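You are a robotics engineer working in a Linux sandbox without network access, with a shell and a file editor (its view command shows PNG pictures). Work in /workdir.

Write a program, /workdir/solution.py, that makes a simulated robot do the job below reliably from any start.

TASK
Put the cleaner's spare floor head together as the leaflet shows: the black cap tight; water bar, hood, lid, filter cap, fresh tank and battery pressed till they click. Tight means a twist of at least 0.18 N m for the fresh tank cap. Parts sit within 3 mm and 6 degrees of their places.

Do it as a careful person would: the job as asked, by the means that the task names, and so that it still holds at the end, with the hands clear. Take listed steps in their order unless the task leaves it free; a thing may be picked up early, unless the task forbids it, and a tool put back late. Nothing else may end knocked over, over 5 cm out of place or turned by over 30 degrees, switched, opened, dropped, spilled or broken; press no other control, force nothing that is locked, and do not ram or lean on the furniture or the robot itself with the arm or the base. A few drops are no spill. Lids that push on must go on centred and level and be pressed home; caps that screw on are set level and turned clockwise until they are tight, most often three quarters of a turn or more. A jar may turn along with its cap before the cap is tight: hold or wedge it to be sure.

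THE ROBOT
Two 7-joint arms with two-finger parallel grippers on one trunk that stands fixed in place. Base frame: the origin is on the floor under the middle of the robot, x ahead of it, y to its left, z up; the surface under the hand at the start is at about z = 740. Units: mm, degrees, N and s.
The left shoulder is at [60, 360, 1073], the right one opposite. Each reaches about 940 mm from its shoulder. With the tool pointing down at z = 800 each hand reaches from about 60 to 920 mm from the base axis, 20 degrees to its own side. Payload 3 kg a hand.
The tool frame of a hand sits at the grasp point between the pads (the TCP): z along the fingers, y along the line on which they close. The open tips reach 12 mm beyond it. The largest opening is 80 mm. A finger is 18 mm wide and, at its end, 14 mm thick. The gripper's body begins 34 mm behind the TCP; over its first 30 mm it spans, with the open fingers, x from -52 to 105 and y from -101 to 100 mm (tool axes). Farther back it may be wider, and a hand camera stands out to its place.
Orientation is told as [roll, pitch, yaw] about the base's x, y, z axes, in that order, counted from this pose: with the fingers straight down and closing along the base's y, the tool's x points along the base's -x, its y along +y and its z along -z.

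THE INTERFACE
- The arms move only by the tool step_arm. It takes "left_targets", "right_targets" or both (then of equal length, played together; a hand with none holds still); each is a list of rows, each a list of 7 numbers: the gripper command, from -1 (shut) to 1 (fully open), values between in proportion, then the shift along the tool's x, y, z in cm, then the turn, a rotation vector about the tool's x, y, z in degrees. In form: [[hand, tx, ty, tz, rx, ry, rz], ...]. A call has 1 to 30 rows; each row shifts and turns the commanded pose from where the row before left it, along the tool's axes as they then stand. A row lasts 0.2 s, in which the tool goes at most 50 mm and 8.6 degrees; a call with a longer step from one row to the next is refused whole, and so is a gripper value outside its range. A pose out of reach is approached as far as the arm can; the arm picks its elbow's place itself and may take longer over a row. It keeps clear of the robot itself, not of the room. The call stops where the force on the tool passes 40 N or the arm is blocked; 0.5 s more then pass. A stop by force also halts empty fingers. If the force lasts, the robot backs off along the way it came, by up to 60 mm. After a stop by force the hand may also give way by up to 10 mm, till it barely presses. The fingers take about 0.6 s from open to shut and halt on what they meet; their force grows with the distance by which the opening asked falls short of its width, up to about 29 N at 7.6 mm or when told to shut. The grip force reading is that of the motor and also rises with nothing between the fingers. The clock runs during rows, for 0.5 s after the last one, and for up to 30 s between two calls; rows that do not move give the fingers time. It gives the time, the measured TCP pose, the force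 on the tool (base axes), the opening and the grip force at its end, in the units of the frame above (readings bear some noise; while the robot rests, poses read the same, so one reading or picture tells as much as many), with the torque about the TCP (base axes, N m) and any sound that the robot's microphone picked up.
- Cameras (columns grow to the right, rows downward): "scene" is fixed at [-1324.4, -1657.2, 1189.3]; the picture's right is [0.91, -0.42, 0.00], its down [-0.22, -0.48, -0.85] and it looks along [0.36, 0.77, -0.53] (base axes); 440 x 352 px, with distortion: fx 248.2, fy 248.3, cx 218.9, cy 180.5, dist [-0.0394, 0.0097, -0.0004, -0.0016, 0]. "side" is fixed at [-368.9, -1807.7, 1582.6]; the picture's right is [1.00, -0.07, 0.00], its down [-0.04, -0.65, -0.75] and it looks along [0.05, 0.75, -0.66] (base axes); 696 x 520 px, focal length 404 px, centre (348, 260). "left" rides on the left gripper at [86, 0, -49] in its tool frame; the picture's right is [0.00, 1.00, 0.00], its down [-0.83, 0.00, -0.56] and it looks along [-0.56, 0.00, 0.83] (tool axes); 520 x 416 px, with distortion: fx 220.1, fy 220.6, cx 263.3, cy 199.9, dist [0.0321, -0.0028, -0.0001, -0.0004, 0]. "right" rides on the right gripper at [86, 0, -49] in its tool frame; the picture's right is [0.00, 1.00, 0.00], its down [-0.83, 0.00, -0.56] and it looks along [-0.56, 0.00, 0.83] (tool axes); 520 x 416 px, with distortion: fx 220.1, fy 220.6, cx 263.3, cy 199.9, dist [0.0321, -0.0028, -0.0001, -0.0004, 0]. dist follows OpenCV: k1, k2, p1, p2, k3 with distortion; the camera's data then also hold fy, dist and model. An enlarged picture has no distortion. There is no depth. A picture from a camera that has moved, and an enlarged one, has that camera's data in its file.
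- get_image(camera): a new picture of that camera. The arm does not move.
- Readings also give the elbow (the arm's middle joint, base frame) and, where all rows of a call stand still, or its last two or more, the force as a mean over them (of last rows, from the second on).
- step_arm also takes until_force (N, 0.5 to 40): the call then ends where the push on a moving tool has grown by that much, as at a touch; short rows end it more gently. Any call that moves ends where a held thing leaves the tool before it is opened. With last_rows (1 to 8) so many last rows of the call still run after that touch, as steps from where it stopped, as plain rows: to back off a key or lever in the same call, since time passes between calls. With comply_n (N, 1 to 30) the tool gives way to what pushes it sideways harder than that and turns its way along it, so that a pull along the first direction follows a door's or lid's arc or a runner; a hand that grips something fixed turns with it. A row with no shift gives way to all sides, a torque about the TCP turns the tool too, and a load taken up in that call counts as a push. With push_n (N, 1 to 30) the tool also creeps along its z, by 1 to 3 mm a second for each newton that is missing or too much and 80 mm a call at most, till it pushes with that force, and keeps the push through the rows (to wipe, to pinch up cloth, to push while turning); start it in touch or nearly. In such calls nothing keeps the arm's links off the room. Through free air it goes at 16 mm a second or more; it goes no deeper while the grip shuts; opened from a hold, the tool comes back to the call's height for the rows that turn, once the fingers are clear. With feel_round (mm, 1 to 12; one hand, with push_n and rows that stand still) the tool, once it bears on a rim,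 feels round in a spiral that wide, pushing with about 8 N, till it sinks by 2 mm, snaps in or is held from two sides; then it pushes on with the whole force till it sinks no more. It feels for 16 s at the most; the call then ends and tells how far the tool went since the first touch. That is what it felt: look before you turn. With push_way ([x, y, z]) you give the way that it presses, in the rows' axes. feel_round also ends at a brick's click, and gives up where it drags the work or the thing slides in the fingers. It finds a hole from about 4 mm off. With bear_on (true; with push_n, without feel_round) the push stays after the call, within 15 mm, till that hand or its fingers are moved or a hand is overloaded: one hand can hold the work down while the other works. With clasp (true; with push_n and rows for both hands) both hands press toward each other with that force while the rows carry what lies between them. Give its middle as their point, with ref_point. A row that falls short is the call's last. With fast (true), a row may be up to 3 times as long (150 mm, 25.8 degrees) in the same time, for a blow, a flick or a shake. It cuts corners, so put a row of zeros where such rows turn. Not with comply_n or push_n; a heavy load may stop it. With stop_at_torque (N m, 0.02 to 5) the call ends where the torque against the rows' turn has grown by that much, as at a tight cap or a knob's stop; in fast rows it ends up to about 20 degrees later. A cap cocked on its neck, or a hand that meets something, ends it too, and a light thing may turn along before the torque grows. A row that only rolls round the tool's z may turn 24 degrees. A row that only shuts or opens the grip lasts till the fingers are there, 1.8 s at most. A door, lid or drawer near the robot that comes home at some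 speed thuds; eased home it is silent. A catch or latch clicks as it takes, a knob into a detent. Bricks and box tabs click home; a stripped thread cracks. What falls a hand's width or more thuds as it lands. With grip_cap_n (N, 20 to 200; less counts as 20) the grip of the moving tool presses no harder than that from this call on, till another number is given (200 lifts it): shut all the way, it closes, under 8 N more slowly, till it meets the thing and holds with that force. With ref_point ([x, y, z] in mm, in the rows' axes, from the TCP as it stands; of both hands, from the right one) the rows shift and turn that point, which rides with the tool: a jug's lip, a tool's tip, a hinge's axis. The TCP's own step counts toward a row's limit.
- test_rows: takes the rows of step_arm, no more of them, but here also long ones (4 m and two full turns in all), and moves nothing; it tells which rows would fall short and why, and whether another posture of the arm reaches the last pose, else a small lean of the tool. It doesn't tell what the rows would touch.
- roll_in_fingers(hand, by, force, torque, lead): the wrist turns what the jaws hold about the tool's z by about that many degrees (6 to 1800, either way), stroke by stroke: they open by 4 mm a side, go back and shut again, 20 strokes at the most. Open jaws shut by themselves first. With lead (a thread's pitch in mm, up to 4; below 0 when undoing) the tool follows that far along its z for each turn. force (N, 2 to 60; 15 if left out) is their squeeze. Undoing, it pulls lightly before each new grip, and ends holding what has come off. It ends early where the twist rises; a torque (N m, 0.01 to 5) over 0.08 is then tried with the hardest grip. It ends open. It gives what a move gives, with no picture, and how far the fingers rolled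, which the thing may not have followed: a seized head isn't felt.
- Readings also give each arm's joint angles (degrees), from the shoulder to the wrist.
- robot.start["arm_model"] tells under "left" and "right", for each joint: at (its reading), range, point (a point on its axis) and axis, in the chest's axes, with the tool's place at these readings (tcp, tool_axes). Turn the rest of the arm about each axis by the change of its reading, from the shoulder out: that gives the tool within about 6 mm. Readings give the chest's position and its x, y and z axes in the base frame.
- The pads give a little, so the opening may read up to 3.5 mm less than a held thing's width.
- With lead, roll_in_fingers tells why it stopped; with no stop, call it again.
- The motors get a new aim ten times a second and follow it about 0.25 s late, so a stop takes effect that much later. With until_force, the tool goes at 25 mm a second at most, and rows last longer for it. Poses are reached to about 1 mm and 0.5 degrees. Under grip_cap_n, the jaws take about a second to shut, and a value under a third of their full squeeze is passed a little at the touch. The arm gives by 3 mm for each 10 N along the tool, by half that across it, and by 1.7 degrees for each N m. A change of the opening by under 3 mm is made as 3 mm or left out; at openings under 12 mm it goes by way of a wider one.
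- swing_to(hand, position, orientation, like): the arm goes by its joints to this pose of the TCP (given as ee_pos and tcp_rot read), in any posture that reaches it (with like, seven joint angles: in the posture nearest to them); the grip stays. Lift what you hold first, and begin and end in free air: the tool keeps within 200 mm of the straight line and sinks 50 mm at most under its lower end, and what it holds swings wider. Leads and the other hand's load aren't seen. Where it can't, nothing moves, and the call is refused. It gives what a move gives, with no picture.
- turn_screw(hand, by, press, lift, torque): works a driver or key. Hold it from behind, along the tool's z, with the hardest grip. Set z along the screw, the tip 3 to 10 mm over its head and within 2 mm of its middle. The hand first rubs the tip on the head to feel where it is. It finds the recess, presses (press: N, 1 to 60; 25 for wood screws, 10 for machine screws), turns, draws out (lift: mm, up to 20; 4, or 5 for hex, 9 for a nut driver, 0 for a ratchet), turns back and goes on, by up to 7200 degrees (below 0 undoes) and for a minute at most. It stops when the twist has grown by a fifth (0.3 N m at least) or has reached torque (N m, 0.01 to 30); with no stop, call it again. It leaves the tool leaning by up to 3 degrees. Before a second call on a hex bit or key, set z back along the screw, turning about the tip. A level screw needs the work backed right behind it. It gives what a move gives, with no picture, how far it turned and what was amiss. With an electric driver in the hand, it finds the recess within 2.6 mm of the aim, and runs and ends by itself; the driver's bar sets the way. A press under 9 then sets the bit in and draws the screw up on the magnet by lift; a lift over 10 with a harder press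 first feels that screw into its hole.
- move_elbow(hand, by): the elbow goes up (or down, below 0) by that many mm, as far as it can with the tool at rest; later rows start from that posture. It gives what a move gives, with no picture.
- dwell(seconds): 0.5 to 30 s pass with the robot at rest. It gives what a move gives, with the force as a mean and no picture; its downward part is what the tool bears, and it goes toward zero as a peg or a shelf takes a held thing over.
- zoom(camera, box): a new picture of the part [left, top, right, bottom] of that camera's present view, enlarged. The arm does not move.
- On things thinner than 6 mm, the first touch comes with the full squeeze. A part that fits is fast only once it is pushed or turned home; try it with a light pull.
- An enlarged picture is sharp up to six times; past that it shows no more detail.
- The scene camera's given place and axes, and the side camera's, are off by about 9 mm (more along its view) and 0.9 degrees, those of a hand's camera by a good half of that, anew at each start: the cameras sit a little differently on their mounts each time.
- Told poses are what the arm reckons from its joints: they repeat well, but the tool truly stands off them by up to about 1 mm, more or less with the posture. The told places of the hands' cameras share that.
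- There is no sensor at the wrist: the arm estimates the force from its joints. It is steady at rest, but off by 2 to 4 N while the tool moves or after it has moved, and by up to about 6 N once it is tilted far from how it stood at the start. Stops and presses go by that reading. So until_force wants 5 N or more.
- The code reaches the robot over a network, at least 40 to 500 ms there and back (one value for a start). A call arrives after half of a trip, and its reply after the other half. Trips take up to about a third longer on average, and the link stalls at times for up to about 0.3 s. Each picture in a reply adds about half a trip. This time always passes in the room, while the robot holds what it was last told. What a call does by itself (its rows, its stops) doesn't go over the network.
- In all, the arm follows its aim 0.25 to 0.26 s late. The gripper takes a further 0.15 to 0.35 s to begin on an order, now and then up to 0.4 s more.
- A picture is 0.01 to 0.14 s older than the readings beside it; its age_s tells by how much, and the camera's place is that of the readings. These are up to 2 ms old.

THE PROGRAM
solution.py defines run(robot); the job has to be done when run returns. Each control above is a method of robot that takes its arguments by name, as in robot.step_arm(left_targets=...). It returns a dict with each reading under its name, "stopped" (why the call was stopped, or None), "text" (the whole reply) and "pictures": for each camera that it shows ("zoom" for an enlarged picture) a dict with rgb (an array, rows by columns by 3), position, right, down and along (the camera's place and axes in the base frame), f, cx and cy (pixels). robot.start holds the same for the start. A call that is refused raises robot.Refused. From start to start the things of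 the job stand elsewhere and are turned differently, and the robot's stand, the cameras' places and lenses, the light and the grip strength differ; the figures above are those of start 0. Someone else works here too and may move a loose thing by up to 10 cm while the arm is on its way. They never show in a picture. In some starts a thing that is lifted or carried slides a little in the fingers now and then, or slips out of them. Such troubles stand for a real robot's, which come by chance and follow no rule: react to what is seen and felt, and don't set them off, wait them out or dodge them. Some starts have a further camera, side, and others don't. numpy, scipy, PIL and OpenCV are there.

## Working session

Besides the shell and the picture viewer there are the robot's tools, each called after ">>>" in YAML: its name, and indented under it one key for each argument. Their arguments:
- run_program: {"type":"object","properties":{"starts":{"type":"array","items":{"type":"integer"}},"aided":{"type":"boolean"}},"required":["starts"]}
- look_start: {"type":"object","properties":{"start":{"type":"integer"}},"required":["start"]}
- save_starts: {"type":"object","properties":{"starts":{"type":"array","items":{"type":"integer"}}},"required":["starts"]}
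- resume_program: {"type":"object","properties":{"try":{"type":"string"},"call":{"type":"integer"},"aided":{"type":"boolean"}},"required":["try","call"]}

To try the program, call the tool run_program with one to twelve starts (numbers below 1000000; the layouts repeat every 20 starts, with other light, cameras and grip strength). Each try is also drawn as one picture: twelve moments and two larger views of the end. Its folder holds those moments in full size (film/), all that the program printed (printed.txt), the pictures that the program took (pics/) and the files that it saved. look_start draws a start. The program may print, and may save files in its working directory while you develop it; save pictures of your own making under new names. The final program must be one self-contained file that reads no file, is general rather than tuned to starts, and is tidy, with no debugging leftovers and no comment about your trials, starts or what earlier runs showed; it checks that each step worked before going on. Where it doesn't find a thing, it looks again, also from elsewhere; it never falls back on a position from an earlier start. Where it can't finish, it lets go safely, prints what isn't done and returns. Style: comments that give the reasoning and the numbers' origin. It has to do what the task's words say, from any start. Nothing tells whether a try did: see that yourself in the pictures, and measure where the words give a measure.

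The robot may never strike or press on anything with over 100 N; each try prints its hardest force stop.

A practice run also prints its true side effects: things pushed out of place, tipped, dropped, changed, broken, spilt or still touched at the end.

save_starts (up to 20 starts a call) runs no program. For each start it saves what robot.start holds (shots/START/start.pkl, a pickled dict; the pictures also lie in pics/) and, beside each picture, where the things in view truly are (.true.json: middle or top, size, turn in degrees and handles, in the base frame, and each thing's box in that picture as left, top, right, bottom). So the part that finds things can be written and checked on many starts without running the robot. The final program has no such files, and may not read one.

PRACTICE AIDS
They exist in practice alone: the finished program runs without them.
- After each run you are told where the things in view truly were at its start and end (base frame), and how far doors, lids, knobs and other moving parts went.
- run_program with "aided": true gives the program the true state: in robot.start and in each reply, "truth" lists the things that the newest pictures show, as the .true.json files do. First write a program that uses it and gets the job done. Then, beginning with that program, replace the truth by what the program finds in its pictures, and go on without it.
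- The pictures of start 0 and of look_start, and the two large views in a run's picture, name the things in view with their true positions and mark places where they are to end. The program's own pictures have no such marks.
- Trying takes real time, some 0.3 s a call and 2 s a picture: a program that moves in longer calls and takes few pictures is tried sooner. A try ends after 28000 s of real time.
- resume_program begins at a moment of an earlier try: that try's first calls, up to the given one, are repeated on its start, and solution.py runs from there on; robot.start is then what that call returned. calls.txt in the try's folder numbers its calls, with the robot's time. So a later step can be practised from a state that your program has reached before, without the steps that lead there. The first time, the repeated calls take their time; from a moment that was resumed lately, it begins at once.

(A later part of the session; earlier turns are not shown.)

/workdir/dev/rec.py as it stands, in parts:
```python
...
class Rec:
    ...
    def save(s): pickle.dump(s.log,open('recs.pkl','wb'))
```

>>> run_program:
  starts: [22,33,31,30,32,34]
  aided: true

```text
start 22: the program ran to its end; ended at 913 s after 453 calls; force stops 0; side effects: none; picture: runs/026_start22/film.png
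truly, at the start (base frame, mm): floor head chassis middle [476.0, 152.0, 778.0], turned 99.0 degrees; rear wheel middle [756.0, 427.0, 762.0], turned 109.0 degrees; short roller middle [379.0, 409.0, 767.0], turned -90.0 degrees; lint comb middle [519.0, 409.0, 758.0], turned -90.0 degrees; rear wheel middle [699.0, 468.0, 762.0], turned -34.0 degrees; short roller middle [456.0, 409.0, 767.0], turned -90.0 degrees; lint comb middle [561.0, 409.0, 758.0], turned -90.0 degrees; small dirty-water tank middle [607.0, -85.0, 783.0], turned -88.0 degrees; dirt basket middle [616.0, -263.0, 777.0], turned -88.0 degrees; red float middle [416.0, -157.0, 756.0], turned 87.0 degrees; foam filter middle [427.0, -84.0, 755.0], turned -88.0 degrees; inlet sieve middle [422.0, -214.0, 755.0], turned -88.0 degrees; water bar middle [354.0, -197.0, 755.0], turned -95.0 degrees; roller hood middle [502.0, 550.0, 763.0], turned 0.0 degrees; dirty tank lid middle [488.0, -268.0, 757.0], turned -88.0 degrees; filter cap middle [499.0, -83.0, 757.0], turned -88.0 degrees
truly, at the end (base frame, mm): floor head chassis middle [476.0, 152.0, 778.0], turned 99.0 degrees; rear wheel middle [375.0, 44.0, 763.0], turned 99.0 degrees; short roller middle [587.0, 100.0, 765.0], turned 99.0 degrees; lint comb middle [553.0, 95.0, 776.0], turned -82.0 degrees; rear wheel middle [347.0, 226.0, 763.0], turned -81.0 degrees; short roller middle [566.0, 235.0, 765.0], turned -81.0 degrees; lint comb middle [532.0, 230.0, 776.0], turned -81.0 degrees; small dirty-water tank middle [431.0, 239.0, 801.0], turned -81.0 degrees; dirt basket middle [431.0, 239.0, 799.0], turned -81.0 degrees; red float middle [432.0, 239.0, 782.0], turned 51.0 degrees; foam filter middle [430.0, 239.0, 860.0], turned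 -46.0 degrees; inlet sieve middle [481.0, 60.0, 847.0], turned -39.0 degrees; water bar middle [513.0, 158.0, 776.0], turned -81.0 degrees; roller hood middle [570.0, 167.0, 799.0], turned 99.0 degrees; dirty tank lid middle [431.0, 239.0, 848.0], turned -81.0 degrees; filter cap middle [431.0, 239.0, 863.0], turned -48.0 degrees
TROUBLE wheel the jaws did not close on it
ALL DONE 907.4 clicks 6

start 33: the program ran to its end; ended at 820 s after 318 calls; force stops 0; side effects: none; picture: runs/026_start33/film.png
truly, at the start (base frame, mm): floor head chassis middle [445.0, -5.0, 778.0], turned -88.0 degrees; rear wheel middle [573.0, 327.0, 766.0], turned -90.0 degrees; short roller middle [331.0, 259.0, 767.0], turned -90.0 degrees; lint comb middle [469.0, 259.0, 758.0], turned -90.0 degrees; rear wheel middle [645.0, 272.0, 762.0], turned 162.0 degrees; short roller middle [408.0, 259.0, 767.0], turned -90.0 degrees; lint comb middle [511.0, 259.0, 758.0], turned -90.0 degrees; small dirty-water tank middle [550.0, -239.0, 783.0], turned -90.0 degrees; dirt basket middle [552.0, -417.0, 777.0], turned -90.0 degrees; red float middle [378.0, -311.0, 756.0], turned 107.0 degrees; foam filter middle [370.0, -231.0, 755.0], turned -90.0 degrees; inlet sieve middle [360.0, -361.0, 755.0], turned -90.0 degrees; water bar middle [314.0, -329.0, 757.0], turned -90.0 degrees; roller hood middle [452.0, 400.0, 763.0], turned 0.0 degrees; dirty tank lid middle [424.0, -417.0, 757.0], turned -90.0 degrees; filter cap middle [442.0, -233.0, 757.0], turned -90.0 degrees
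truly, at the end (base frame, mm): floor head chassis middle [445.0, -5.0, 778.0], turned -88.0 degrees; rear wheel middle [565.0, -92.0, 763.0], turned 92.0 degrees; short roller middle [331.0, 259.0, 767.0], turned -90.0 degrees; lint comb middle [469.0, 259.0, 758.0], turned -90.0 degrees; rear wheel middle [663.0, 204.0, 762.0], turned 148.0 degrees; short roller middle [408.0, 259.0, 767.0], turned -90.0 degrees; lint comb middle [511.0, 259.0, 758.0], turned -90.0 degrees; small dirty-water tank middle [550.0, -239.0, 783.0], turned -90.0 degrees; dirt basket middle [552.0, -417.0, 777.0], turned -90.0 degrees; red float middle [378.0, -311.0, 756.0], turned 107.0 degrees; foam filter middle [370.0, -231.0, 755.0], turned -90.0 degrees; inlet sieve middle [360.0, -361.0, 755.0], turned -90.0 degrees; water bar middle [314.0, -329.0, 757.0], turned -90.0 degrees; roller hood middle [452.0, 400.0, 763.0], turned 0.0 degrees; dirty tank lid middle [424.0, -417.0, 757.0], turned -90.0 degrees; filter cap middle [442.0, -233.0, 757.0], turned -90.0 degrees
TROUBLE wheel the jaws did not close on it
TROUBLE wheel no grip is found for it
TROUBLE wheel no grip is found for it
TROUBLE wheel no grip is found for it
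TROUBLE wheel no grip is found for it
TROUBLE wheel no grip is found for it
TROUBLE wheel no grip is found for it
TROUBLE wheel no grip is found for it
TROUBLE wheel no grip is found for it
TROUBLE wheel no grip is found for it
Stopped: no grip is found for it. Not fitted: wheel, roller, roller, comb, comb, water bar, hood, dirty tank, basket, float, lid, foam filter, filter cap, fresh tank, sieve, black cap, battery.

start 31: the program ran to its end; ended at 940 s after 420 calls; force stops 1, the hardest at 84 N; side effects: none; picture: runs/026_start31/film.png
truly, at the start (base frame, mm): floor head chassis middle [447.0, 158.0, 778.0], turned 4.0 degrees; rear wheel middle [623.0, 477.0, 766.0], turned -90.0 degrees; short roller middle [381.0, 409.0, 767.0], turned -90.0 degrees; lint comb middle [519.0, 409.0, 758.0], turned -90.0 degrees; rear wheel middle [692.0, 505.0, 762.0], turned -14.0 degrees; short roller middle [458.0, 409.0, 767.0], turned -90.0 degrees; lint comb middle [561.0, 409.0, 758.0], turned -90.0 degrees; small dirty-water tank middle [591.0, -87.0, 783.0], turned -89.0 degrees; dirt basket middle [595.0, -265.0, 777.0], turned -89.0 degrees; red float middle [412.0, -147.0, 756.0], turned -89.0 degrees; foam filter middle [411.0, -81.0, 755.0], turned -89.0 degrees; inlet sieve middle [409.0, -198.0, 755.0], turned 157.0 degrees; water bar middle [356.0, -180.0, 757.0], turned -89.0 degrees; roller hood middle [502.0, 550.0, 763.0], turned 0.0 degrees; dirty tank lid middle [467.0, -267.0, 757.0], turned -89.0 degrees; filter cap middle [483.0, -82.0, 757.0], turned -89.0 degrees
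truly, at the end (base frame, mm): floor head chassis middle [447.0, 157.0, 778.0], turned 4.0 degrees; rear wheel middle [532.0, 279.0, 763.0], turned -176.0 degrees; short roller middle [386.0, 51.0, 765.0], turned -176.0 degrees; lint comb middle [383.0, 86.0, 776.0], turned -177.0 degrees; rear wheel middle [348.0, 267.0, 763.0], turned 4.0 degrees; short roller middle [521.0, 60.0, 765.0], turned 4.0 degrees; lint comb middle [519.0, 95.0, 776.0], turned 3.0 degrees; small dirty-water tank middle [537.0, 196.0, 801.0], turned -176.0 degrees; dirt basket middle [538.0, 196.0, 799.0], turned 4.0 degrees; red float middle [538.0, 195.0, 782.0], turned -38.0 degrees; foam filter middle [537.0, 196.0, 860.0], turned -99.0 degrees; inlet sieve middle [354.0, 160.0, 847.0], turned -155.0 degrees; water bar middle [450.0, 119.0, 776.0], turned 4.0 degrees; roller hood middle [453.0, 62.0, 799.0], turned 4.0 degrees; dirty tank lid middle [537.0, 196.0, 848.0], turned 4.0 degrees; filter cap middle [537.0, 196.0, 863.0], turned -39.0 degrees
ALL DONE 934.6 clicks 6

start 30: the program ran to its end; ended at 867 s after 459 calls; force stops 0; side effects: none; picture: runs/026_start30/film.png
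truly, at the start (base frame, mm): floor head chassis middle [451.0, 97.0, 778.0], turned -84.0 degrees; rear wheel middle [647.0, 388.0, 762.0], turned -124.0 degrees; short roller middle [331.0, 359.0, 767.0], turned -90.0 degrees; lint comb middle [469.0, 359.0, 758.0], turned -90.0 degrees; rear wheel middle [573.0, 373.0, 766.0], turned -90.0 degrees; short roller middle [408.0, 359.0, 767.0], turned -90.0 degrees; lint comb middle [511.0, 359.0, 758.0], turned -90.0 degrees; small dirty-water tank middle [550.0, -125.0, 783.0], turned -90.0 degrees; dirt basket middle [552.0, -303.0, 777.0], turned -90.0 degrees; red float middle [370.0, -183.0, 756.0], turned -90.0 degrees; foam filter middle [370.0, -117.0, 755.0], turned -90.0 degrees; inlet sieve middle [360.0, -247.0, 755.0], turned -90.0 degrees; water bar middle [314.0, -215.0, 757.0], turned -90.0 degrees; roller hood middle [452.0, 500.0, 763.0], turned 0.0 degrees; dirty tank lid middle [424.0, -303.0, 757.0], turned -90.0 degrees; filter cap middle [442.0, -119.0, 757.0], turned -90.0 degrees
truly, at the end (base frame, mm): floor head chassis middle [451.0, 98.0, 778.0], turned -84.0 degrees; rear wheel middle [557.0, 202.0, 763.0], turned -84.0 degrees; rear wheel middle [576.0, 19.0, 763.0], turned -84.0 degrees; small dirty-water tank middle [494.0, 10.0, 801.0], turned -84.0 degrees; dirt basket middle [494.0, 11.0, 799.0], turned -84.0 degrees; red float middle [494.0, 11.0, 782.0], turned -23.0 degrees; foam filter middle [494.0, 11.0, 860.0], turned -152.0 degrees; inlet sieve middle [449.0, 190.0, 846.0], turned -39.0 degrees; water bar middle [413.0, 93.0, 776.0], turned -84.0 degrees; roller hood middle [357.0, 87.0, 799.0], turned -83.0 degrees; dirty tank lid middle [494.0, 10.0, 848.0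], turned -84.0 degrees; filter cap middle [494.0, 10.0, 863.0], turned -127.0 degrees; small fresh-water tank middle [473.0, 192.0, 806.0], turned -84.0 degrees; fresh tank cap middle [450.0, 190.0, 847.0], turned 122.0 degrees; battery pack middle [465.0, 99.0, 786.0], turned -83.0 degrees; parts tray middle [452.0, 415.0, 746.0], turned -90.0 degrees
TROUBLE comb it is not where it was
TROUBLE battery the arm does not get there
ALL DONE 862.8 clicks 6

start 32: the program ran to its end; ended at 764 s after 390 calls; force stops 1, the hardest at 40 N; side effects: none; picture: runs/026_start32/film.png
truly, at the start (base frame, mm): floor head chassis middle [413.0, 156.0, 778.0], turned -93.0 degrees; rear wheel middle [573.0, 477.0, 766.0], turned -90.0 degrees; short roller middle [331.0, 409.0, 767.0], turned -90.0 degrees; lint comb middle [469.0, 409.0, 758.0], turned -90.0 degrees; rear wheel middle [573.0, 423.0, 766.0], turned -90.0 degrees; short roller middle [408.0, 409.0, 767.0], turned -90.0 degrees; lint comb middle [511.0, 409.0, 758.0], turned -90.0 degrees; small dirty-water tank middle [535.0, -76.0, 783.0], turned -87.0 degrees; dirt basket middle [545.0, -253.0, 777.0], turned -87.0 degrees; red float middle [358.0, -142.0, 756.0], turned -87.0 degrees; foam filter middle [354.0, -76.0, 755.0], turned -87.0 degrees; inlet sieve middle [351.0, -207.0, 755.0], turned -87.0 degrees; water bar middle [303.0, -177.0, 757.0], turned -87.0 degrees; roller hood middle [452.0, 550.0, 763.0], turned 0.0 degrees; dirty tank lid middle [417.0, -259.0, 757.0], turned -87.0 degrees; filter cap middle [426.0, -75.0, 757.0], turned -87.0 degrees
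truly, at the end (base frame, mm): floor head chassis middle [412.0, 157.0, 778.0], turned -93.0 degrees; rear wheel middle [522.0, 58.0, 763.0], turned -93.0 degrees; short roller middle [314.0, 231.0, 765.0], turned 87.0 degrees; lint comb middle [341.0, 92.0, 776.0], turned -93.0 degrees; rear wheel middle [533.0, 242.0, 763.0], turned -93.0 degrees; short roller middle [306.0, 94.0, 765.0], turned -93.0 degrees; lint comb middle [349.0, 229.0, 776.0], turned -93.0 degrees; small dirty-water tank middle [440.0, 63.0, 801.0], turned 87.0 degrees; dirt basket middle [440.0, 63.0, 799.0], turned -93.0 degrees; foam filter middle [440.0, 64.0, 861.0], turned -120.0 degrees; water bar middle [374.0, 159.0, 776.0], turned -93.0 degrees; roller hood middle [317.0, 162.0, 799.0], turned -93.0 degrees; dirty tank lid middle [440.0, 63.0, 848.0], turned -93.0 degrees; filter cap middle [440.0, 63.0, 863.0], turned -120.0 degrees; small fresh-water tank middle [449.0, 247.0, 806.0], turned -93.0 degrees; fresh tank cap middle [426.0, 248.0, 847.0], turned 55.0 degrees
ALL DONE 758.8 clicks 6

start 34: the program ran to its end; ended at 783 s after 410 calls; force stops 0; side effects: none; picture: runs/026_start34/film.png
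truly, at the start (base frame, mm): floor head chassis middle [508.0, 157.0, 778.0], turned -96.0 degrees; rear wheel middle [623.0, 477.0, 766.0], turned -90.0 degrees; short roller middle [381.0, 409.0, 767.0], turned -90.0 degrees; lint comb middle [519.0, 409.0, 758.0], turned -90.0 degrees; rear wheel middle [623.0, 423.0, 766.0], turned -90.0 degrees; short roller middle [458.0, 409.0, 767.0], turned -90.0 degrees; lint comb middle [577.0, 429.0, 758.0], turned 87.0 degrees; small dirty-water tank middle [603.0, -85.0, 783.0], turned -91.0 degrees; dirt basket middle [603.0, -263.0, 777.0], turned -91.0 degrees; red float middle [409.0, -127.0, 756.0], turned -107.0 degrees; foam filter middle [423.0, -75.0, 755.0], turned -91.0 degrees; inlet sieve middle [411.0, -205.0, 755.0], turned -91.0 degrees; water bar middle [366.0, -172.0, 757.0], turned -91.0 degrees; roller hood middle [502.0, 550.0, 763.0], turned 0.0 degrees; dirty tank lid middle [475.0, -261.0, 757.0], turned -91.0 degrees; filter cap middle [495.0, -78.0, 757.0], turned -91.0 degrees
truly, at the end (base frame, mm): floor head chassis middle [508.0, 158.0, 778.0], turned -96.0 degrees; rear wheel middle [632.0, 238.0, 763.0], turned -95.0 degrees; short roller middle [413.0, 235.0, 765.0], turned -95.0 degrees; lint comb middle [435.0, 97.0, 776.0], turned -95.0 degrees; rear wheel middle [614.0, 55.0, 763.0], turned -96.0 degrees; short roller middle [400.0, 100.0, 765.0], turned -96.0 degrees; lint comb middle [448.0, 232.0, 776.0], turned 84.0 degrees; small dirty-water tank middle [531.0, 63.0, 801.0], turned 85.0 degrees; dirt basket middle [532.0, 63.0, 799.0], turned -96.0 degrees; red float middle [532.0, 62.0, 782.0], turned -130.0 degrees; foam filter middle [531.0, 63.0, 860.0], turned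 -70.0 degrees; inlet sieve middle [526.0, 248.0, 846.0], turned -4.0 degrees; water bar middle [470.0, 162.0, 776.0], turned -96.0 degrees; roller hood middle [413.0, 167.0, 799.0], turned -96.0 degrees; dirty tank lid middle [531.0, 63.0, 848.0], turned -95.0 degrees; filter cap middle [531.0, 63.0, 863.0], turned -156.0 degrees
TROUBLE float the hand met something on its way down
ALL DONE 779.5 clicks 6
```

```bash
cd /workdir; python3 dev/summ.py 026; for s in 31 32; do grep -n -B4 -A3 'STOP.*force\|STOP.*passed\|STOP.*blocked' runs/026_start$s/moves.txt | grep -v until_force | cut -c1-260 | head -30; echo; done
```

```text
026_start22 | wheel:again wheel 0.28 [770.9 484. | <TROUBLE wheel the jaws did not close on it> | float:check0.0 | foam:held[1.4, 0.1, 2.8, 0.4, 1.1, 0.0] | sieve:short6.7 | sieve:short9.1 | sieve:felt -0.1 off [-0.2 -0.6] | cap:#300pop | cap:#312pop | cap:#358pop | cap:#386pop | <ALL DONE 907.4 clicks 6> | [' turned 1092 [-0.47  0.45  0.57] 0.55 clicks 4']
026_start30 | wheel:check[-0.2, -1.1, 2.4, 0.3, 0.3, 1.2] | comb:seen0.22 | comb:again comb 0.28 [511.2 358.4 | <TROUBLE comb it is not where it was> | foam:held[2.4, -0.0, 4.3, -0.0, 5.3, -0.3] | cap:#337pop | <TROUBLE battery the arm does not get there> | <ALL DONE 862.8 clicks 6> | [' turned 1090 [-0.07  0.57  0.5 ] 0.55 clicks 5']
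026_start31 | dirty:check0.4 | float:check0.0 | cap:#303pop | <ALL DONE 934.6 clicks 6> | [' turned 1091 [-0.2   0.44  0.53] 0.44 clicks 4']
026_start32 | wheel:check[0.2, -1.4, 2.0, 0.2, -0.9, -0.3] | wheel:check[-0.3, -1.5, 1.9, 0.2, -0.4, -0.2] | bar:held[0.8, -0.2, 2.4, 0.5, 0.5, 0.2] | float:check0.0 | sieve:short7.9 | cap:#325pop | <ALL DONE 758.8 clicks 6> | [' turned 1087 [-0.1   0.58  0.8 ] 0.66 clicks 5']
026_start33 | wheel:again wheel 0.26 [662.7 203. | <TROUBLE wheel the jaws did not close on it> | <TROUBLE wheel no grip is found for it> | <TROUBLE wheel no grip is found for it> | <TROUBLE wheel no grip is found for it> | <TROUBLE wheel no grip is found for it> | <TROUBLE wheel no grip is found for it> | <TROUBLE wheel no grip is found for it> | <TROUBLE wheel no grip is found for it> | <TROUBLE wheel no grip is found for it> | <TROUBLE wheel no grip is found for it> | <GAVE UP no grip is found for it> | []
026_start34 | bar:held0.39 | hood:held[3.4, -0.2, 3.1, -1.9, 0.3, 0.2] | float:again float 0.57 [ 382.2 -14 | <TROUBLE float the hand met something on its way down> | float:check0.0 | sieve:held[1.3, 0.0, 3.0, 0.1, 0.0, -0.0] | cap:#344pop | <ALL DONE 779.5 clicks 6> | [' turned 1103 [-0.42  0.35  0.2   0.15  0.48  0.64] 0.66 clicks 5']
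133-   #116 260s step l [450.7, 119.3, 821.6] [0.4, -0.1, 3.4] F[0.4, 1.0, -1.3] T[-0.06, 0.15, 0.08] w13.3 g30.0   
134- held [ 0.2 -0.1 -0.3  0.4  0.3  0.3] 0.65 wide [ 0.3 -0.4  0.4] 0.64
135- seat [-0.6 -0.2  0.4] 0.5
136-   #118 262s step l [450.1, 119.7, 806.6] [0.4, -0.1, 3.5] F[0.9, -0.4, 0.2] T[0.11, 0.1, 0.19] w13.3 g30.1   
138- short 1.4 off [0.5 0.1] drop 0.0
139-   #120 266s step l [449.5, 119.4, 792.8] [0.3, -0.6, 3.6] F[-2.4, 2.7, 14.1] T[-0.04, 0.18, 0.2] w13.3 g30.2 {'push_n': 13, 'push_way': [0.006981260297961551, -0.0017452858334771775, 0.9999741076557991]}  
140-   #121 268s step l [449.1, 119.7, 791.9] [0.4, -0.6, 3.5] F[-5.4, 2.6, 19.7] T[0.09, 0.29, 0.2] w13.3 g30.0 {'push_n': 20, 'push_way': [0.006981260297961551, -0.0017452858334771775, 0.9999741076557991]}  heard: snap 
--
153-   #131 293s step l [452.9, 63.1, 848.0] [0.2, 0.0, 3.1] F[0.7, 0.9, -2.9] T[0.05, 0.13, -0.01] w19.9 g30.0   
154- held [-0.9 -0.2 -0.3  0.3 -0.3 -0.2] 0.69 wide [ 1.2 -1.8  0. ] 0.69
155- seat [ 0.9  0.6 -0. ] 0.55
156-   #133 295s step l [453.6, 64.6, 833.0] [0.4, 0.4, 3.2] F[1.3, 0.8, -1.6] T[0.06, 0.1, 0.17] w19.9 g30.4   
158- short 0.9 off [ 0.8 -0.1] drop 0.0
159-   #135 299s step l [454.6, 64.0, 818.2] [0.1, 0.1, 3.1] F[0.6, -1.1, 6.8] T[0.14, 0.05, 0.01] w19.5 g30.5 {'push_n': 13, 'push_way': [-0.0017453283658983086, -0.001745325707611866, 0.9999969538288951]}  
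160-   #136 302s step l [454.0, 63.8, 817.0] [0.1, 0.0, 3.2] F[-4.6, 4.4, 18.5] T[0.13, 0.18, -0.02] w19.9 g30.4 {'push_n': 20, 'push_way': [-0.0017453283658983086, -0.001745325707611866, 0.9999969538288951]}  heard: snap 
--
235- held [-0.2  0.   0.2  0.3  0.1 -0.2] 0.68 wide [-0.2  0.2  0.1] 0.68
236- seat [-0.4 -0.9 -0.2] 0.56
237- holder [-0.1  0.1 -0.1] 0.48
238-   #195 432s step r [537.7, 194.4, 870.8] [0.4, 0.0, 93.6] F[1.0, -0.5, 0.9] T[0.1, 0.0, -0.01] w41.0 g30.3   
240- short 1.6 off [ 0.6 -0.1] drop 0.0
241-   #197 436s step r [537.9, 195.2, 863.7] [0.1, -0.3, 93.5] F[-1.1, -3.0, 14.0] T[-0.07, 0.09, 0.0] w41.0 g29.7 {'push_n': 13, 'push_way': [-0.0, -0.006981260297961551, 0.9999756307053947]}  
242-   #198 438s step r [538.1, 195.0, 862.5] [0.1, -0.4, 93.5] F[-3.2, -5.3, 18.9] T[0.02, 0.07, -0.04] w41.0 g29.3 {'push_n': 20, 'push_way': [-0.0, -0.006981260297961551, 0.9999756307053947]}  heard: snap 
--
325-   #270 606s step l [353.3, 185.0, 863.0] [-0.1, -0.4, -86.8] F[0.5, 0.2, -1.1] T[0.1, -0.06, 0.04] w50.7 g29.7   
326- held [ 0.2  0.   0.2  0.1 -0.1 -0.1] 0.58 wide [ 0.  -0.1  0.5] 0.49
327- seat [-0.4 -1.3 -0.2] 0.58
328-   #272 609s step l [353.5, 183.6, 848.3] [0.2, 0.1, -86.8] F[0.7, 0.6, -1.3] T[0.16, -0.02, 0.1] w50.7 g29.8   
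330- short 1.0 off [ 0.5 -0.4] drop 0.0
331-   #274 613s step l [353.5, 183.8, 827.3] [0.0, 0.0, -86.7] F[-2.5, 0.8, 11.0] T[0.08, 0.34, 0.01] w50.7 g29.6 {'push_n': 13, 'push_way': [-0.001745328365898309, -0.0017453257076118663, 0.9999969538288954]}  heard: snap 

136-   #119 240s step l [374.0, 158.8, 820.2] [0.4, 0.0, -93.1] F[0.6, -2.0, 0.2] T[0.24, 0.09, 0.07] w12.8 g33.1   
137- held [ 0.8 -0.2  2.4  0.5  0.5  0.2] 0.47 wide [0.6 2.6 0.4] 0.47
138- seat [ 0.   0.8 -0.1] 0.48
139-   #121 242s step l [374.7, 159.4, 806.8] [0.7, -0.4, -93.1] F[-1.1, -2.9, 1.3] T[0.29, -0.13, 0.07] w12.8 g33.0   
141- short 1.8 off [0.2 0.1] drop 0.0
142-   #123 246s step l [374.5, 159.1, 794.1] [0.7, -0.3, -93.1] F[-3.1, -0.6, 13.5] T[0.42, 0.02, -0.02] w12.8 g33.0 {'push_n': 13, 'push_way': [0.003490651415223731, -0.010471720318553411, 0.9999390773573493]}  heard: snap 
143-   #124 246s step l [374.5, 159.0, 794.2] [0.7, -0.3, -93.1] F[-0.3, -2.7, 0.6] T[0.36, -0.09, -0.01] w12.8 g33.2   
--
155-   #133 268s step l [317.8, 161.3, 847.7] [0.3, 15.0, -93.2] F[0.7, -1.4, -1.4] T[0.25, 0.15, 0.11] w19.7 g33.1   
156- held [-0.5 -0.  -0.2  0.3 -0.2 -0.2] 0.67 wide [-0.5 -0.2 -0.2] 0.67
157- seat [ 0.4 -0.5  0.1] 0.56
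158-   #135 270s step l [319.4, 160.8, 833.9] [0.2, 15.1, -93.6] F[-0.2, -1.4, -0.4] T[0.15, -0.02, 0.1] w19.7 g33.5   
160- short 0.6 off [ 0.2 -0.1] drop 0.0
161-   #137 274s step l [318.9, 160.2, 817.7] [0.2, 15.1, -93.6] F[-1.9, 0.2, 13.9] T[0.19, 0.0, 0.11] w19.7 g33.4 {'push_n': 13, 'push_way': [-0.26050450864264835, -0.001685066769171989, 0.9654711603806898]}  
162-   #138 276s step l [318.9, 160.0, 817.7] [0.2, 15.1, -93.6] F[-2.5, 3.3, 19.6] T[0.25, 0.15, 0.13] w19.7 g32.9 {'push_n': 20, 'push_way': [-0.26050450864264835, -0.001685066769171989, 0.9654711603806898]}  
--
236- held [-0.1  0.   0.7 -0.2  0.1 -0.3] 0.67 wide [-0.1  0.7  0.1] 0.67
237- seat [-0.4 -0.4 -0.3] 0.57
238- holder [-0.   0.2 -0. ] 0.67
239-   #196 384s step r [438.6, 61.8, 870.4] [0.0, 0.2, 86.2] F[0.0, 0.2, 1.1] T[-0.13, -0.07, 0.26] w41.2 g32.9   
241- short 1.9 off [ 0.6 -0.1] drop 0.0
242-   #198 388s step r [439.6, 62.3, 863.6] [-0.1, 0.1, 86.3] F[-0.7, -1.3, 11.0] T[-0.03, -0.03, 0.25] w41.2 g32.8 {'push_n': 13, 'push_way': [-0.003490651415223732, -2.168404344971009e-19, 0.9999939076577906]}  
243-   #199 389s step r [439.4, 62.2, 862.8] [-0.1, 0.1, 86.3] F[-3.8, -5.0, 18.7] T[-0.19, 0.03, 0.3] w41.2 g32.7 {'push_n': 20, 'push_way': [-0.003490651415223732, -2.168404344971009e-19, 0.9999939076577906]}  heard: snap 
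--
306-   #246 486s step l [449.7, 246.1, 861.5] [-0.5, 0.1, -3.3] F[0.5, -1.6, 0.7] T[0.27, 0.19, 0.03] w50.6 g32.8   
307- held [ 1.1 -0.   0.5 -0.3  0.   0. ] 0.68 wide [1.1 0.5 0. ] 0.68
308- seat [-0.6 -0.   0.6] 0.57
309-   #248 488s step l [451.0, 246.5, 847.8] [-0.5, 0.1, -3.2] F[-0.2, -1.2, 0.1] T[0.31, 0.1, 0.23] w50.6 g33.0   
311- short 1.4 off [ 0.4 -0.2] drop 0.0
312-   #250 492s step l [452.1, 246.2, 828.0] [-0.4, 0.2, -3.7] F[-2.6, -0.5, 18.6] T[0.28, 0.58, 0.09] w50.6 g33.1 {'push_n': 13, 'push_way': [-0.0017453283658983086, 0.008726522207103675, 0.9999604000354533]}  
```

```bash
cd /workdir; grep -v '^   #' runs/026_start33/moves.txt | cut -c1-200 | head -30; ls runs/026_start33/ov* | head -40 | tr '\n' ' '
```

```text
mount left [ 3.8  2.1  4.  -0.1 -0.   0. ] 0.81
mount right [-1.2  3.  -3.3  0.2 -0.8 -0. ] 0.87
found chassis:0.33 leaflet:0.34 hood:0.42 bar:0.61 roller:0.40 roller:0.34 basket:0.43 float:0.54 foam:0.57 comb:0.32 comb:0.32 sieve:0.35 filter_cap:0.39 fresh:0.31 battery:0.27 lid:0.39 dirty:0.35 c
[step 0 at call 24, 66 s]
wheel left cost 4.9 pick [572.6 326.7 787.1   0.   -0.    0. ] place [ 564.3  -93.3  789.7    0.    -0.  -178.1] room 10 6.0
 seen [ 0.5  0.1  0.6  0.  -0.6  0. ] 0.67 0.65 [0.63 0.92]
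 held [ 0.2  0.1 -0.1 -0.   0.3 -0.4] 0.64 wide [ 0.5 -0.3 -0. ] 0.63
 seat [0.3 0.9 0.5] 0.48
 short 0.7 off [0.5 0.3] drop 7.0
 check [-0.1  1.1  1.5 -0.3 -1.1  0.8] 0.63 0.61 free [-0.5  2.3  3.6  0.7  0.3 -0.1] 0.58
[step 1 at call 39, 107 s]
wheel left cost 7.6 pick [643.9 270.8 769.4   0.    0.1 -18.8] place [611.   16.  772.9   0.    0.  -30. ] room 10 10
 seen [ 0.3 -0.8 -0.3 -0.   0.   1.1] 0.78 0.73 [0.76 0.83]
 again wheel 0.26 [662.7 203.9 763.6   0.2  -0.1 148.6]
TROUBLE wheel the jaws did not close on it
found hood:0.42 bar:0.61 roller:0.40 roller:0.34 basket:0.43 float:0.54 foam:0.57 comb:0.32 comb:0.32 sieve:0.35 filter_cap:0.39 fresh:0.31 battery:0.27 lid:0.39 dirty:0.35 cap:0.36 wheel:0.21
TROUBLE wheel no grip is found for it
found hood:0.42 bar:0.61 roller:0.40 roller:0.34 basket:0.43 float:0.54 foam:0.57 comb:0.32 comb:0.32 sieve:0.35 filter_cap:0.39 fresh:0.31 battery:0.27 lid:0.39 dirty:0.35 cap:0.36 wheel:0.21
TROUBLE wheel no grip is found for it
found hood:0.42 bar:0.61 roller:0.40 roller:0.34 basket:0.43 float:0.54 foam:0.57 comb:0.32 comb:0.32 sieve:0.35 filter_cap:0.39 fresh:0.31 battery:0.27 lid:0.39 dirty:0.35 cap:0.36 wheel:0.21
TROUBLE wheel no grip is found for it
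found hood:0.42 bar:0.61 roller:0.40 roller:0.34 basket:0.43 float:0.54 foam:0.57 comb:0.32 comb:0.32 sieve:0.35 filter_cap:0.39 fresh:0.31 battery:0.27 lid:0.39 dirty:0.35 cap:0.36 wheel:0.21
TROUBLE wheel no grip is found for it
found hood:0.42 bar:0.61 roller:0.40 roller:0.34 basket:0.43 float:0.54 foam:0.57 comb:0.32 comb:0.32 sieve:0.35 filter_cap:0.39 fresh:0.31 battery:0.27 lid:0.39 dirty:0.35 cap:0.36 wheel:0.21
TROUBLE wheel no grip is found for it
found hood:0.42 bar:0.61 roller:0.40 roller:0.34 basket:0.43 float:0.54 foam:0.57 comb:0.32 comb:0.32 sieve:0.35 filter_cap:0.39 fresh:0.31 battery:0.27 lid:0.39 dirty:0.35 cap:0.36 wheel:0.21
TROUBLE wheel no grip is found for it
found hood:0.42 bar:0.61 roller:0.40 roller:0.34 basket:0.43 float:0.54 foam:0.57 comb:0.32 comb:0.32 sieve:0.35 filter_cap:0.39 fresh:0.31 battery:0.27 lid:0.39 dirty:0.35 cap:0.36 wheel:0.21
TROUBLE wheel no grip is found for it
found hood:0.42 bar:0.61 roller:0.40 roller:0.34 basket:0.43 float:0.54 foam:0.57 comb:0.32 comb:0.32 sieve:0.35 filter_cap:0.39 fresh:0.31 battery:0.27 lid:0.39 dirty:0.35 cap:0.36 wheel:0.21
runs/026_start33/ov_000.jpg runs/026_start33/ov_001.jpg runs/026_start33/ov_002.jpg runs/026_start33/ov_003.jpg runs/026_start33/ov_004.jpg runs/026_start33/ov_005.jpg runs/026_start33/ov_006.jpg runs/026_start33/ov_007.jpg runs/026_start33/ov_008.jpg runs/026_start33/ov_009.jpg runs/026_start33/ov_010.jpg runs/026_start33/ov_011.jpg runs/026_start33/ov_012.jpg runs/026_start33/ov_013.jpg runs/026_start33/ov_014.jpg runs/026_start33/ov_015.jpg runs/026_start33/ov_016.jpg runs/026_start33/ov_017.jpg runs/026_start33/ov_018.jpg runs/026_start33/ov_019.jpg runs/026_start33/ov_020.jpg runs/026_start33/ov_021.jpg runs/026_start33/ov_022.jpg runs/026_start33/ov_023.jpg runs/026_start33/ov_024.jpg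 runs/026_start33/ov_025.jpg runs/026_start33/ov_026.jpg runs/026_start33/ov_027.jpg runs/026_start33/ov_028.jpg runs/026_start33/ov_029.jpg runs/026_start33/ov_030.jpg runs/026_start33/ov_031.jpg runs/026_start33/ov_032.jpg runs/026_start33/ov_033.jpg runs/026_start33/ov_034.jpg runs/026_start33/ov_035.jpg runs/026_start33/ov_036.jpg runs/026_start33/ov_037.jpg runs/026_start33/ov_038.jpg runs/026_start33/ov_039.jpg 
```

```bash
cd /workdir; cat > dev/mv.sh <<'E'
#!/bin/bash
# mv.sh RUN pattern before after
grep -n -m${5:-1} -B${3:-3} -A${4:-3} -E "$2" runs/$1/moves.txt | sed -E "s/, 'push_way': \[[^]]*\]//; s/^[0-9]+[-:] *//; s/, /,/g; s/ step / /" | cut -c1-${W:-200}
E
chmod +x dev/mv.sh; grep -h -o 'STOP.\{25\}' runs/026_*/moves.txt | sed 's/[0-9.]\+/N/g' | sort | uniq -c; dev/mv.sh 026_start31 'STOP (the )?force|STOP.*40 N' 7 5; echo; dev/mv.sh 026_start32 'STOP (the )?force|STOP.*40 N' 5 3
```

```text
      1 STOP stopped in row N (left 
     36 STOP stopped in row N (left h
      1 STOP stopped in row N (right
     12 STOP stopped in row N (right 

#383 749s l [426.1,155.6,847.8] [0.0,-0.2,-120.1] F[-0.2,-0.9,1.2] T[0.25,-0.03,0.21] w0.0 g25.6   
#384 750s l [426.1,155.6,848.0] [0.0,-0.2,-120.1] F[0.0,-1.2,1.1] T[0.28,0.0,0.18] w0.0 g25.1   
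#385 752s l [426.4,156.2,827.6] [0.0,-0.2,-120.1] F[-0.4,-1.7,0.5] T[0.26,0.05,0.1] w0.0 g25.4 {'until_force': 8} STOP stopped in row 6 (left hand): the force on the tool changed by as much as was ask
#386 754s l [427.3,156.1,826.3] [0.0,0.1,-120.1] F[-2.2,2.1,13.8] T[0.49,0.07,0.16] w0.0 g25.0 {'push_n': 13}  
#387 756s l [427.3,156.8,822.4] [0.2,0.0,-120.1] F[-2.6,1.8,17.9] T[0.44,0.11,0.2] w0.0 g26.1 {'push_n': 20}  heard: snap 
#388 757s l [427.5,156.7,822.5] [0.1,0.0,-120.1] F[0.0,-2.1,0.8] T[0.38,0.0,0.1] w10.1 g0.1  STOP stopped in row 1 (left hand): the force on the tool passed its limit at 40 N (the readings stops so fa
pressed 0.5 True
#389 759s l [427.4,156.3,856.4] [0.1,0.0,-120.1] F[-0.3,-1.4,-0.9] T[0.22,-0.02,0.03] w0.0 g0.1   stops so far: 1,the hardest at 40 N 
ALL DONE 758.8 clicks 6
```

```bash
cd /workdir; W=230 dev/mv.sh 026_start31 'hardest' 8 5; grep -m1 hardest runs/026_start32/moves.txt | cut -c150-; grep -m1 hardest runs/026_start31/moves.txt | cut -c100-
```

```text
#390 876s l [355.3,159.9,858.2] [0.5,-0.3,-0.5] F[1.3,2.1,-0.8] T[-0.07,-0.1,-0.33] w41.3 g30.0 {'stop_at_torque': 0.3} STOP stopped in row 2 (left hand): the torque grew by the amount asked; the commanded pose is n 
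#391 877s l [355.0,159.9,858.2] [0.5,-0.3,-2.9] F[1.2,-0.4,-0.5] T[0.19,0.07,0.31] w41.3 g29.8   
#392 878s l [355.1,159.9,858.2] [0.5,-0.3,-6.4] F[1.7,-1.1,-0.2] T[0.18,0.15,0.4] w41.3 g30.1   
#393 880s l [355.1,159.9,858.2] [0.5,-0.3,-7.0] F[1.5,-0.5,-0.1] T[0.17,0.16,0.01] w52.3 g0.1   
turned 1091 [-0.2   0.44  0.53] 0.44 clicks 4
#394 882s l [354.8,159.8,903.6] [0.4,-0.3,-7.0] F[1.5,0.5,-1.1] T[0.11,0.1,-0.12] w52.3 g0.1   
#395 886s l [353.6,193.5,874.8] [-0.2,0.2,-90.1] F[0.9,0.5,-1.5] T[0.08,0.17,-0.02] w0.0 g23.2   
#396 888s l [353.6,193.5,874.8] [-0.2,0.1,-90.1] F[1.2,0.5,-1.6] T[0.07,0.17,-0.01] w0.0 g22.6   
#397 890s l [353.3,193.2,844.8] [0.1,0.0,-90.1] F[0.1,0.2,-0.8] T[0.07,0.09,-0.03] w0.0 g0.4 {'until_force': 8} STOP stopped in row 7 (left hand): the force on the tool passed its limit at 84 N (the readings heard: snap stops so f
#398 891s l [353.2,193.3,845.0] [0.1,0.0,-90.1] F[0.1,0.4,-0.8] T[0.05,0.09,-0.03] w0.0 g0.0   stops so far: 1,the hardest at 84 N 
pressed 0.1 True
#399 893s l [353.6,193.5,879.6] [0.2,0.0,-90.1] F[0.5,-0.2,-0.2] T[0.25,-0.01,-0.17] w0.0 g0.0   stops so far: 1,the hardest at 84 N 
[step 17 at call 399,1199 s]
#400 897s l [399.7,501.0,1079.9] [-0.1,0.2,-0.1] F[0.6,0.8,-1.0] T[-0.06,0.01,-0.01] w0.0 g0.0   stops so far: 1,the hardest at 84 N 
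orce on the tool passed its limit at 40 N (the readings stops so far: 1, the hardest at 40 N 
w0.0 g0.4 {'until_force': 8} STOP stopped in row 7 (left hand): the force on the tool passed its limit at 84 N (the readings heard: snap stops so far: 1, the hardest at 84 N 
```

```bash
cd /workdir; grep -m1 -h '^397' runs/026_start31/calls.txt | cut -c1-400; for s in 22 30 31 32 34; do echo == $s; W=150 dev/mv.sh 026_start$s 'heard: pop' 3 1 2 | grep -v turned | sed "s/{'stop_at_torque': 0.3}/TURN/"; done
```

```text
397 890.2 s step_arm
== 22
seat [0.  0.7 0.7] 0.48
holder [-0.   0.   0.2] 0.66
#299 618s l [480.8,61.4,881.9] [0.2,-1.2,-96.5] F[-0.5,-0.8,0.8] T[-0.24,-0.25,0.13] w40.9 g36.1   
#300 620s l [481.2,61.6,865.2] [0.1,-1.2,-96.5] F[-0.4,-1.1,1.5] T[-0.25,-0.23,0.18] w40.9 g36.3 {'until_force': 8}  heard: pop 
short 0.2 off [-0.2  0.5] drop 0.0
--
#309 636s l [481.4,60.6,863.9] [-0.1,0.2,-81.3] F[-0.1,-0.8,0.4] T[-0.11,-0.3,0.25] w51.9 g0.1   
#310 637s l [479.6,60.6,864.8] [-0.1,0.2,-81.3] F[0.6,-0.3,0.0] T[-0.06,-0.29,0.27] w51.9 g0.0   
#311 638s l [480.4,60.3,864.0] [-0.1,0.2,-81.3] F[-0.2,0.2,0.2] T[-0.39,-0.45,0.16] w51.9 g0.0   
#312 640s l [480.8,60.8,864.1] [-0.2,0.0,-80.9] F[-0.5,-0.3,-0.1] T[-0.3,-0.1,0.18] w41.6 g36.2   heard: pop 
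#313 643s l [481.1,60.3,863.4] [-0.2,0.1,-141.0] F[1.3,-0.1,2.5] T[-0.09,-0.17,0.08] w41.4 g35.5 TURN  
== 30
seat [-0.1 -0.4  0.3] 0.61
holder [-0.1  0.1 -0. ] 0.68
#336 637s l [450.2,188.9,880.7] [0.0,0.0,-53.9] F[-0.6,-2.3,-1.2] T[0.24,-0.1,0.25] w41.2 g43.6   
#337 639s l [449.8,189.2,864.3] [-0.1,0.5,-53.9] F[-0.2,0.1,-2.2] T[0.11,-0.03,0.0] w40.9 g42.1 {'until_force': 8} STOP stopped in row 4 (left hand): 
short -0.2 off [-0.8  0.3] drop 0.0
== 31
seat [ 0.2 -0.2  0.4] 0.55
holder [-0.  -0.1  0.3] 0.69
#302 675s l [355.3,161.0,879.9] [-0.1,-1.9,-56.3] F[0.0,1.1,-0.7] T[-0.02,-0.04,0.09] w41.0 g30.2   
#303 677s l [355.2,160.4,865.8] [0.0,-1.9,-56.3] F[1.7,-0.3,3.0] T[0.25,0.17,-0.17] w41.0 g29.8 {'until_force': 8} STOP stopped in row 4 (left hand): 
short 1.9 off [ 0. -0.] drop 0.0
== 32
#323 632s l [426.5,248.1,861.1] [-0.1,0.0,-92.9] F[0.7,-1.6,1.2] T[0.23,0.14,0.07] w52.3 g0.1   
#324 634s l [426.6,248.1,861.0] [-0.1,0.0,-93.0] F[0.8,-1.6,0.9] T[0.26,0.15,0.08] w40.7 g33.1   
#325 636s l [426.7,248.4,860.6] [0.2,-0.3,-153.5] F[0.3,-2.0,2.5] T[0.54,0.11,0.03] w40.7 g33.4 TURN  heard: pop 
#326 638s l [426.7,248.4,859.4] [0.2,-0.3,-152.9] F[0.5,-2.4,0.6] T[0.39,0.21,0.06] w51.9 g0.1   heard: snap 
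== 34
#342 657s l [525.8,248.8,861.0] [-0.1,-0.3,-95.9] F[1.5,-0.8,-0.4] T[0.06,0.15,-0.15] w51.8 g0.2   
#343 659s l [526.0,248.8,861.0] [-0.2,-0.3,-96.0] F[2.0,-1.4,-0.2] T[0.14,0.22,-0.14] w41.3 g42.7   
#344 661s l [525.7,248.9,860.5] [0.0,0.1,-156.3] F[0.4,-1.3,2.4] T[0.4,0.19,-0.19] w41.3 g42.7 TURN  heard: pop 
#345 662s l [525.7,249.0,859.4] [0.0,0.1,-155.8] F[0.7,-1.6,-1.2] T[0.34,-0.08,-0.09] w52.1 g0.0   heard: snap 
```

```bash
cd /workdir; ls dev pics | head -120 | tr '\n' ' '; ls runs | tr '\n' ' '
```

```text
dev: Mleft.pkl Mright.pkl __pycache__ arm.py ba.py ba2.py cal1.py cal2.py cal_chassis.pkl cal_finger.pkl core.py data.py delta18.pkl e.py ed.py ex.py found.pkl found_107.pkl found_119.pkl geo.py gt.pkl harness.py hooks.py job.py m_chassis.py m_parts.py mont.py mv.sh o1.txt o2.txt ov.py p_chassis.pkl p_left2.pkl p_left3.pkl p_right.pkl p_right2.pkl parts.py pfit.py rec.py see.py sheet.py sheet0.png sheet1.png sheet2.png sheet3.png sheet4.png sol.py summ.py t.png t.py t2.png t2.py t3.py t_find.py t_new.py t_plan.py t_survey.py tab.py tri.py vw.py x_pop.py x_reach.py  pics: 002_start1 003_start0 004_start0 005_start18 006_start18 007_start18 008_start100 008_start101 008_start102 008_start103 008_start104 008_start105 008_start106 008_start107 008_start108 008_start109 009_start111 009_start113 009_start115 009_start116 009_start117 009_start119 010_start18 011_start18 012_start18 013_start18 014_start18 015_start18 016_start18 017_start18 018_start200 018_start201 018_start202 018_start203 018_start204 018_start205 018_start206 018_start207 018_start208 018_start209 019_start18 020_start20 020_start38 021_start20 022_start20 023_start20 024_start20 025_start22 025_start24 025_start25 025_start31 025_start33 025_start39 026_start22 026_start30 026_start31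 026_start32 026_start33 026_start34 
```

```bash
cd /workdir; ls pics/002_start1 pics/003_start0 | head -50 | tr '\n' ' '; ls runs/002_start1 runs/002_start1/pics | head -60 | tr '\n' ' '; cat dev/x_pop.py | head -60
```

```text
runs/002_start1: pics  runs/002_start1/pics: 000_left.json 000_left.png 000_right.json 000_right.png 000_scene.json 000_scene.png 000_side.json 000_side.png 
def run(robot):
    robot=attach(robot); job=Job(robot); restore(job); arm=job.arms[0]; arm.aim=arm.pose; arm.opening=52
    fresh=[p for p in job.parts if p.key=='fresh'][0]
    c=np.array([547.45,195.85,858.6])
    def settle(T):
        out=[]
        arm.go(T,T)
        for k in range(4):
            e=(T-arm.pose)[:3,3]; out.append(np.round(e[:2],1).tolist())
            if norm(e[:2])<.15: break
            arm.send([[*(e*[1,1,0])@arm.aim[:3,:3],0,0,0],STILL])
        return out
    for yaw in (-97,-7):
        for off in (0,.4,-.4,.8,-.8,1.2,-1.2,1.8,-1.8):
            T=pose(c,turn('z',yaw)@DOWN); T=shifted(T,T[:3,1]*off); o=settle(T)
            f0,p0,c0,t0=arm.read('force'),arm.pose,job.rig.clicks,arm.read('torque')
            arm.grip(0); f1,p1,c1,t1=arm.read('force'),arm.pose,job.rig.clicks,arm.read('torque')
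            arm.grip(52); f2=arm.read('force')
            y=T[:3,1]
            print(yaw,off,'real',round((p0[:3,3]-c)@y,2),'dF',round((f1-f0)@y,1),round((f1-f2)@y,1),'dz',round((f1-f0)[2],1),'shift',round((p1-p0)[:3,3]@y,2),'dT',np.round(t1-t0,2),c1-c0,job.rig.clicks-c1,o)
            if job.rig.clicks<c0:
                arm.rise(45); job.clicks_due=c0; job.press(arm,fresh,fresh.seat); arm.opening=52; job.travel(arm,lifted(T,30))ls: cannot access 'pics/002_start1': No such file or directory
ls: cannot access 'pics/003_start0': No such file or directory
```

```bash
cd /workdir; ls pics | head; ls runs/003_start0 runs/003_start0/pics runs/004_start0 runs/001* | head -90 | tr '\n' ' '; find . -iname '*leaf*' | head
```

```text
runs/003_start0: calls.txt film film.png pics printed.txt solution.py  runs/003_start0/pics: 000_left.json 000_left.png 000_right.json 000_right.png 000_scene.json 000_scene.png 000_side.json 000_side.png 003_left.json 003_left.png 004_zoom.json 004_zoom.png 005_zoom.json 005_zoom.png 006_zoom.json 006_zoom.png 007_zoom.json 007_zoom.png 008_zoom.json 008_zoom.png 009_zoom.json 009_zoom.png 010_zoom.json 010_zoom.png 011_zoom.json 011_zoom.png 012_zoom.json 012_zoom.png  runs/004_start0: calls.txt film film.png pics printed.txt solution.py ls: cannot access 'runs/001*': No such file or directory
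```

```bash
cd /workdir; python3 - <<'E'
from PIL import Image
import glob
F=sorted(glob.glob('runs/003_start0/pics/0*_zoom.png'))+['runs/003_start0/pics/003_left.png']
ims=[Image.open(f).convert('RGB').resize((312,250)) for f in F]
M=Image.new('RGB',(312*5,500))
for i,m in enumerate(ims): M.paste(m,(i%5*312,i//5*250))
M.save('dev/t.png'); print(F)
E
```

```text
['runs/003_start0/pics/004_zoom.png', 'runs/003_start0/pics/005_zoom.png', 'runs/003_start0/pics/006_zoom.png', 'runs/003_start0/pics/007_zoom.png', 'runs/003_start0/pics/008_zoom.png', 'runs/003_start0/pics/009_zoom.png', 'runs/003_start0/pics/010_zoom.png', 'runs/003_start0/pics/011_zoom.png', 'runs/003_start0/pics/012_zoom.png', 'runs/003_start0/pics/003_left.png']
```

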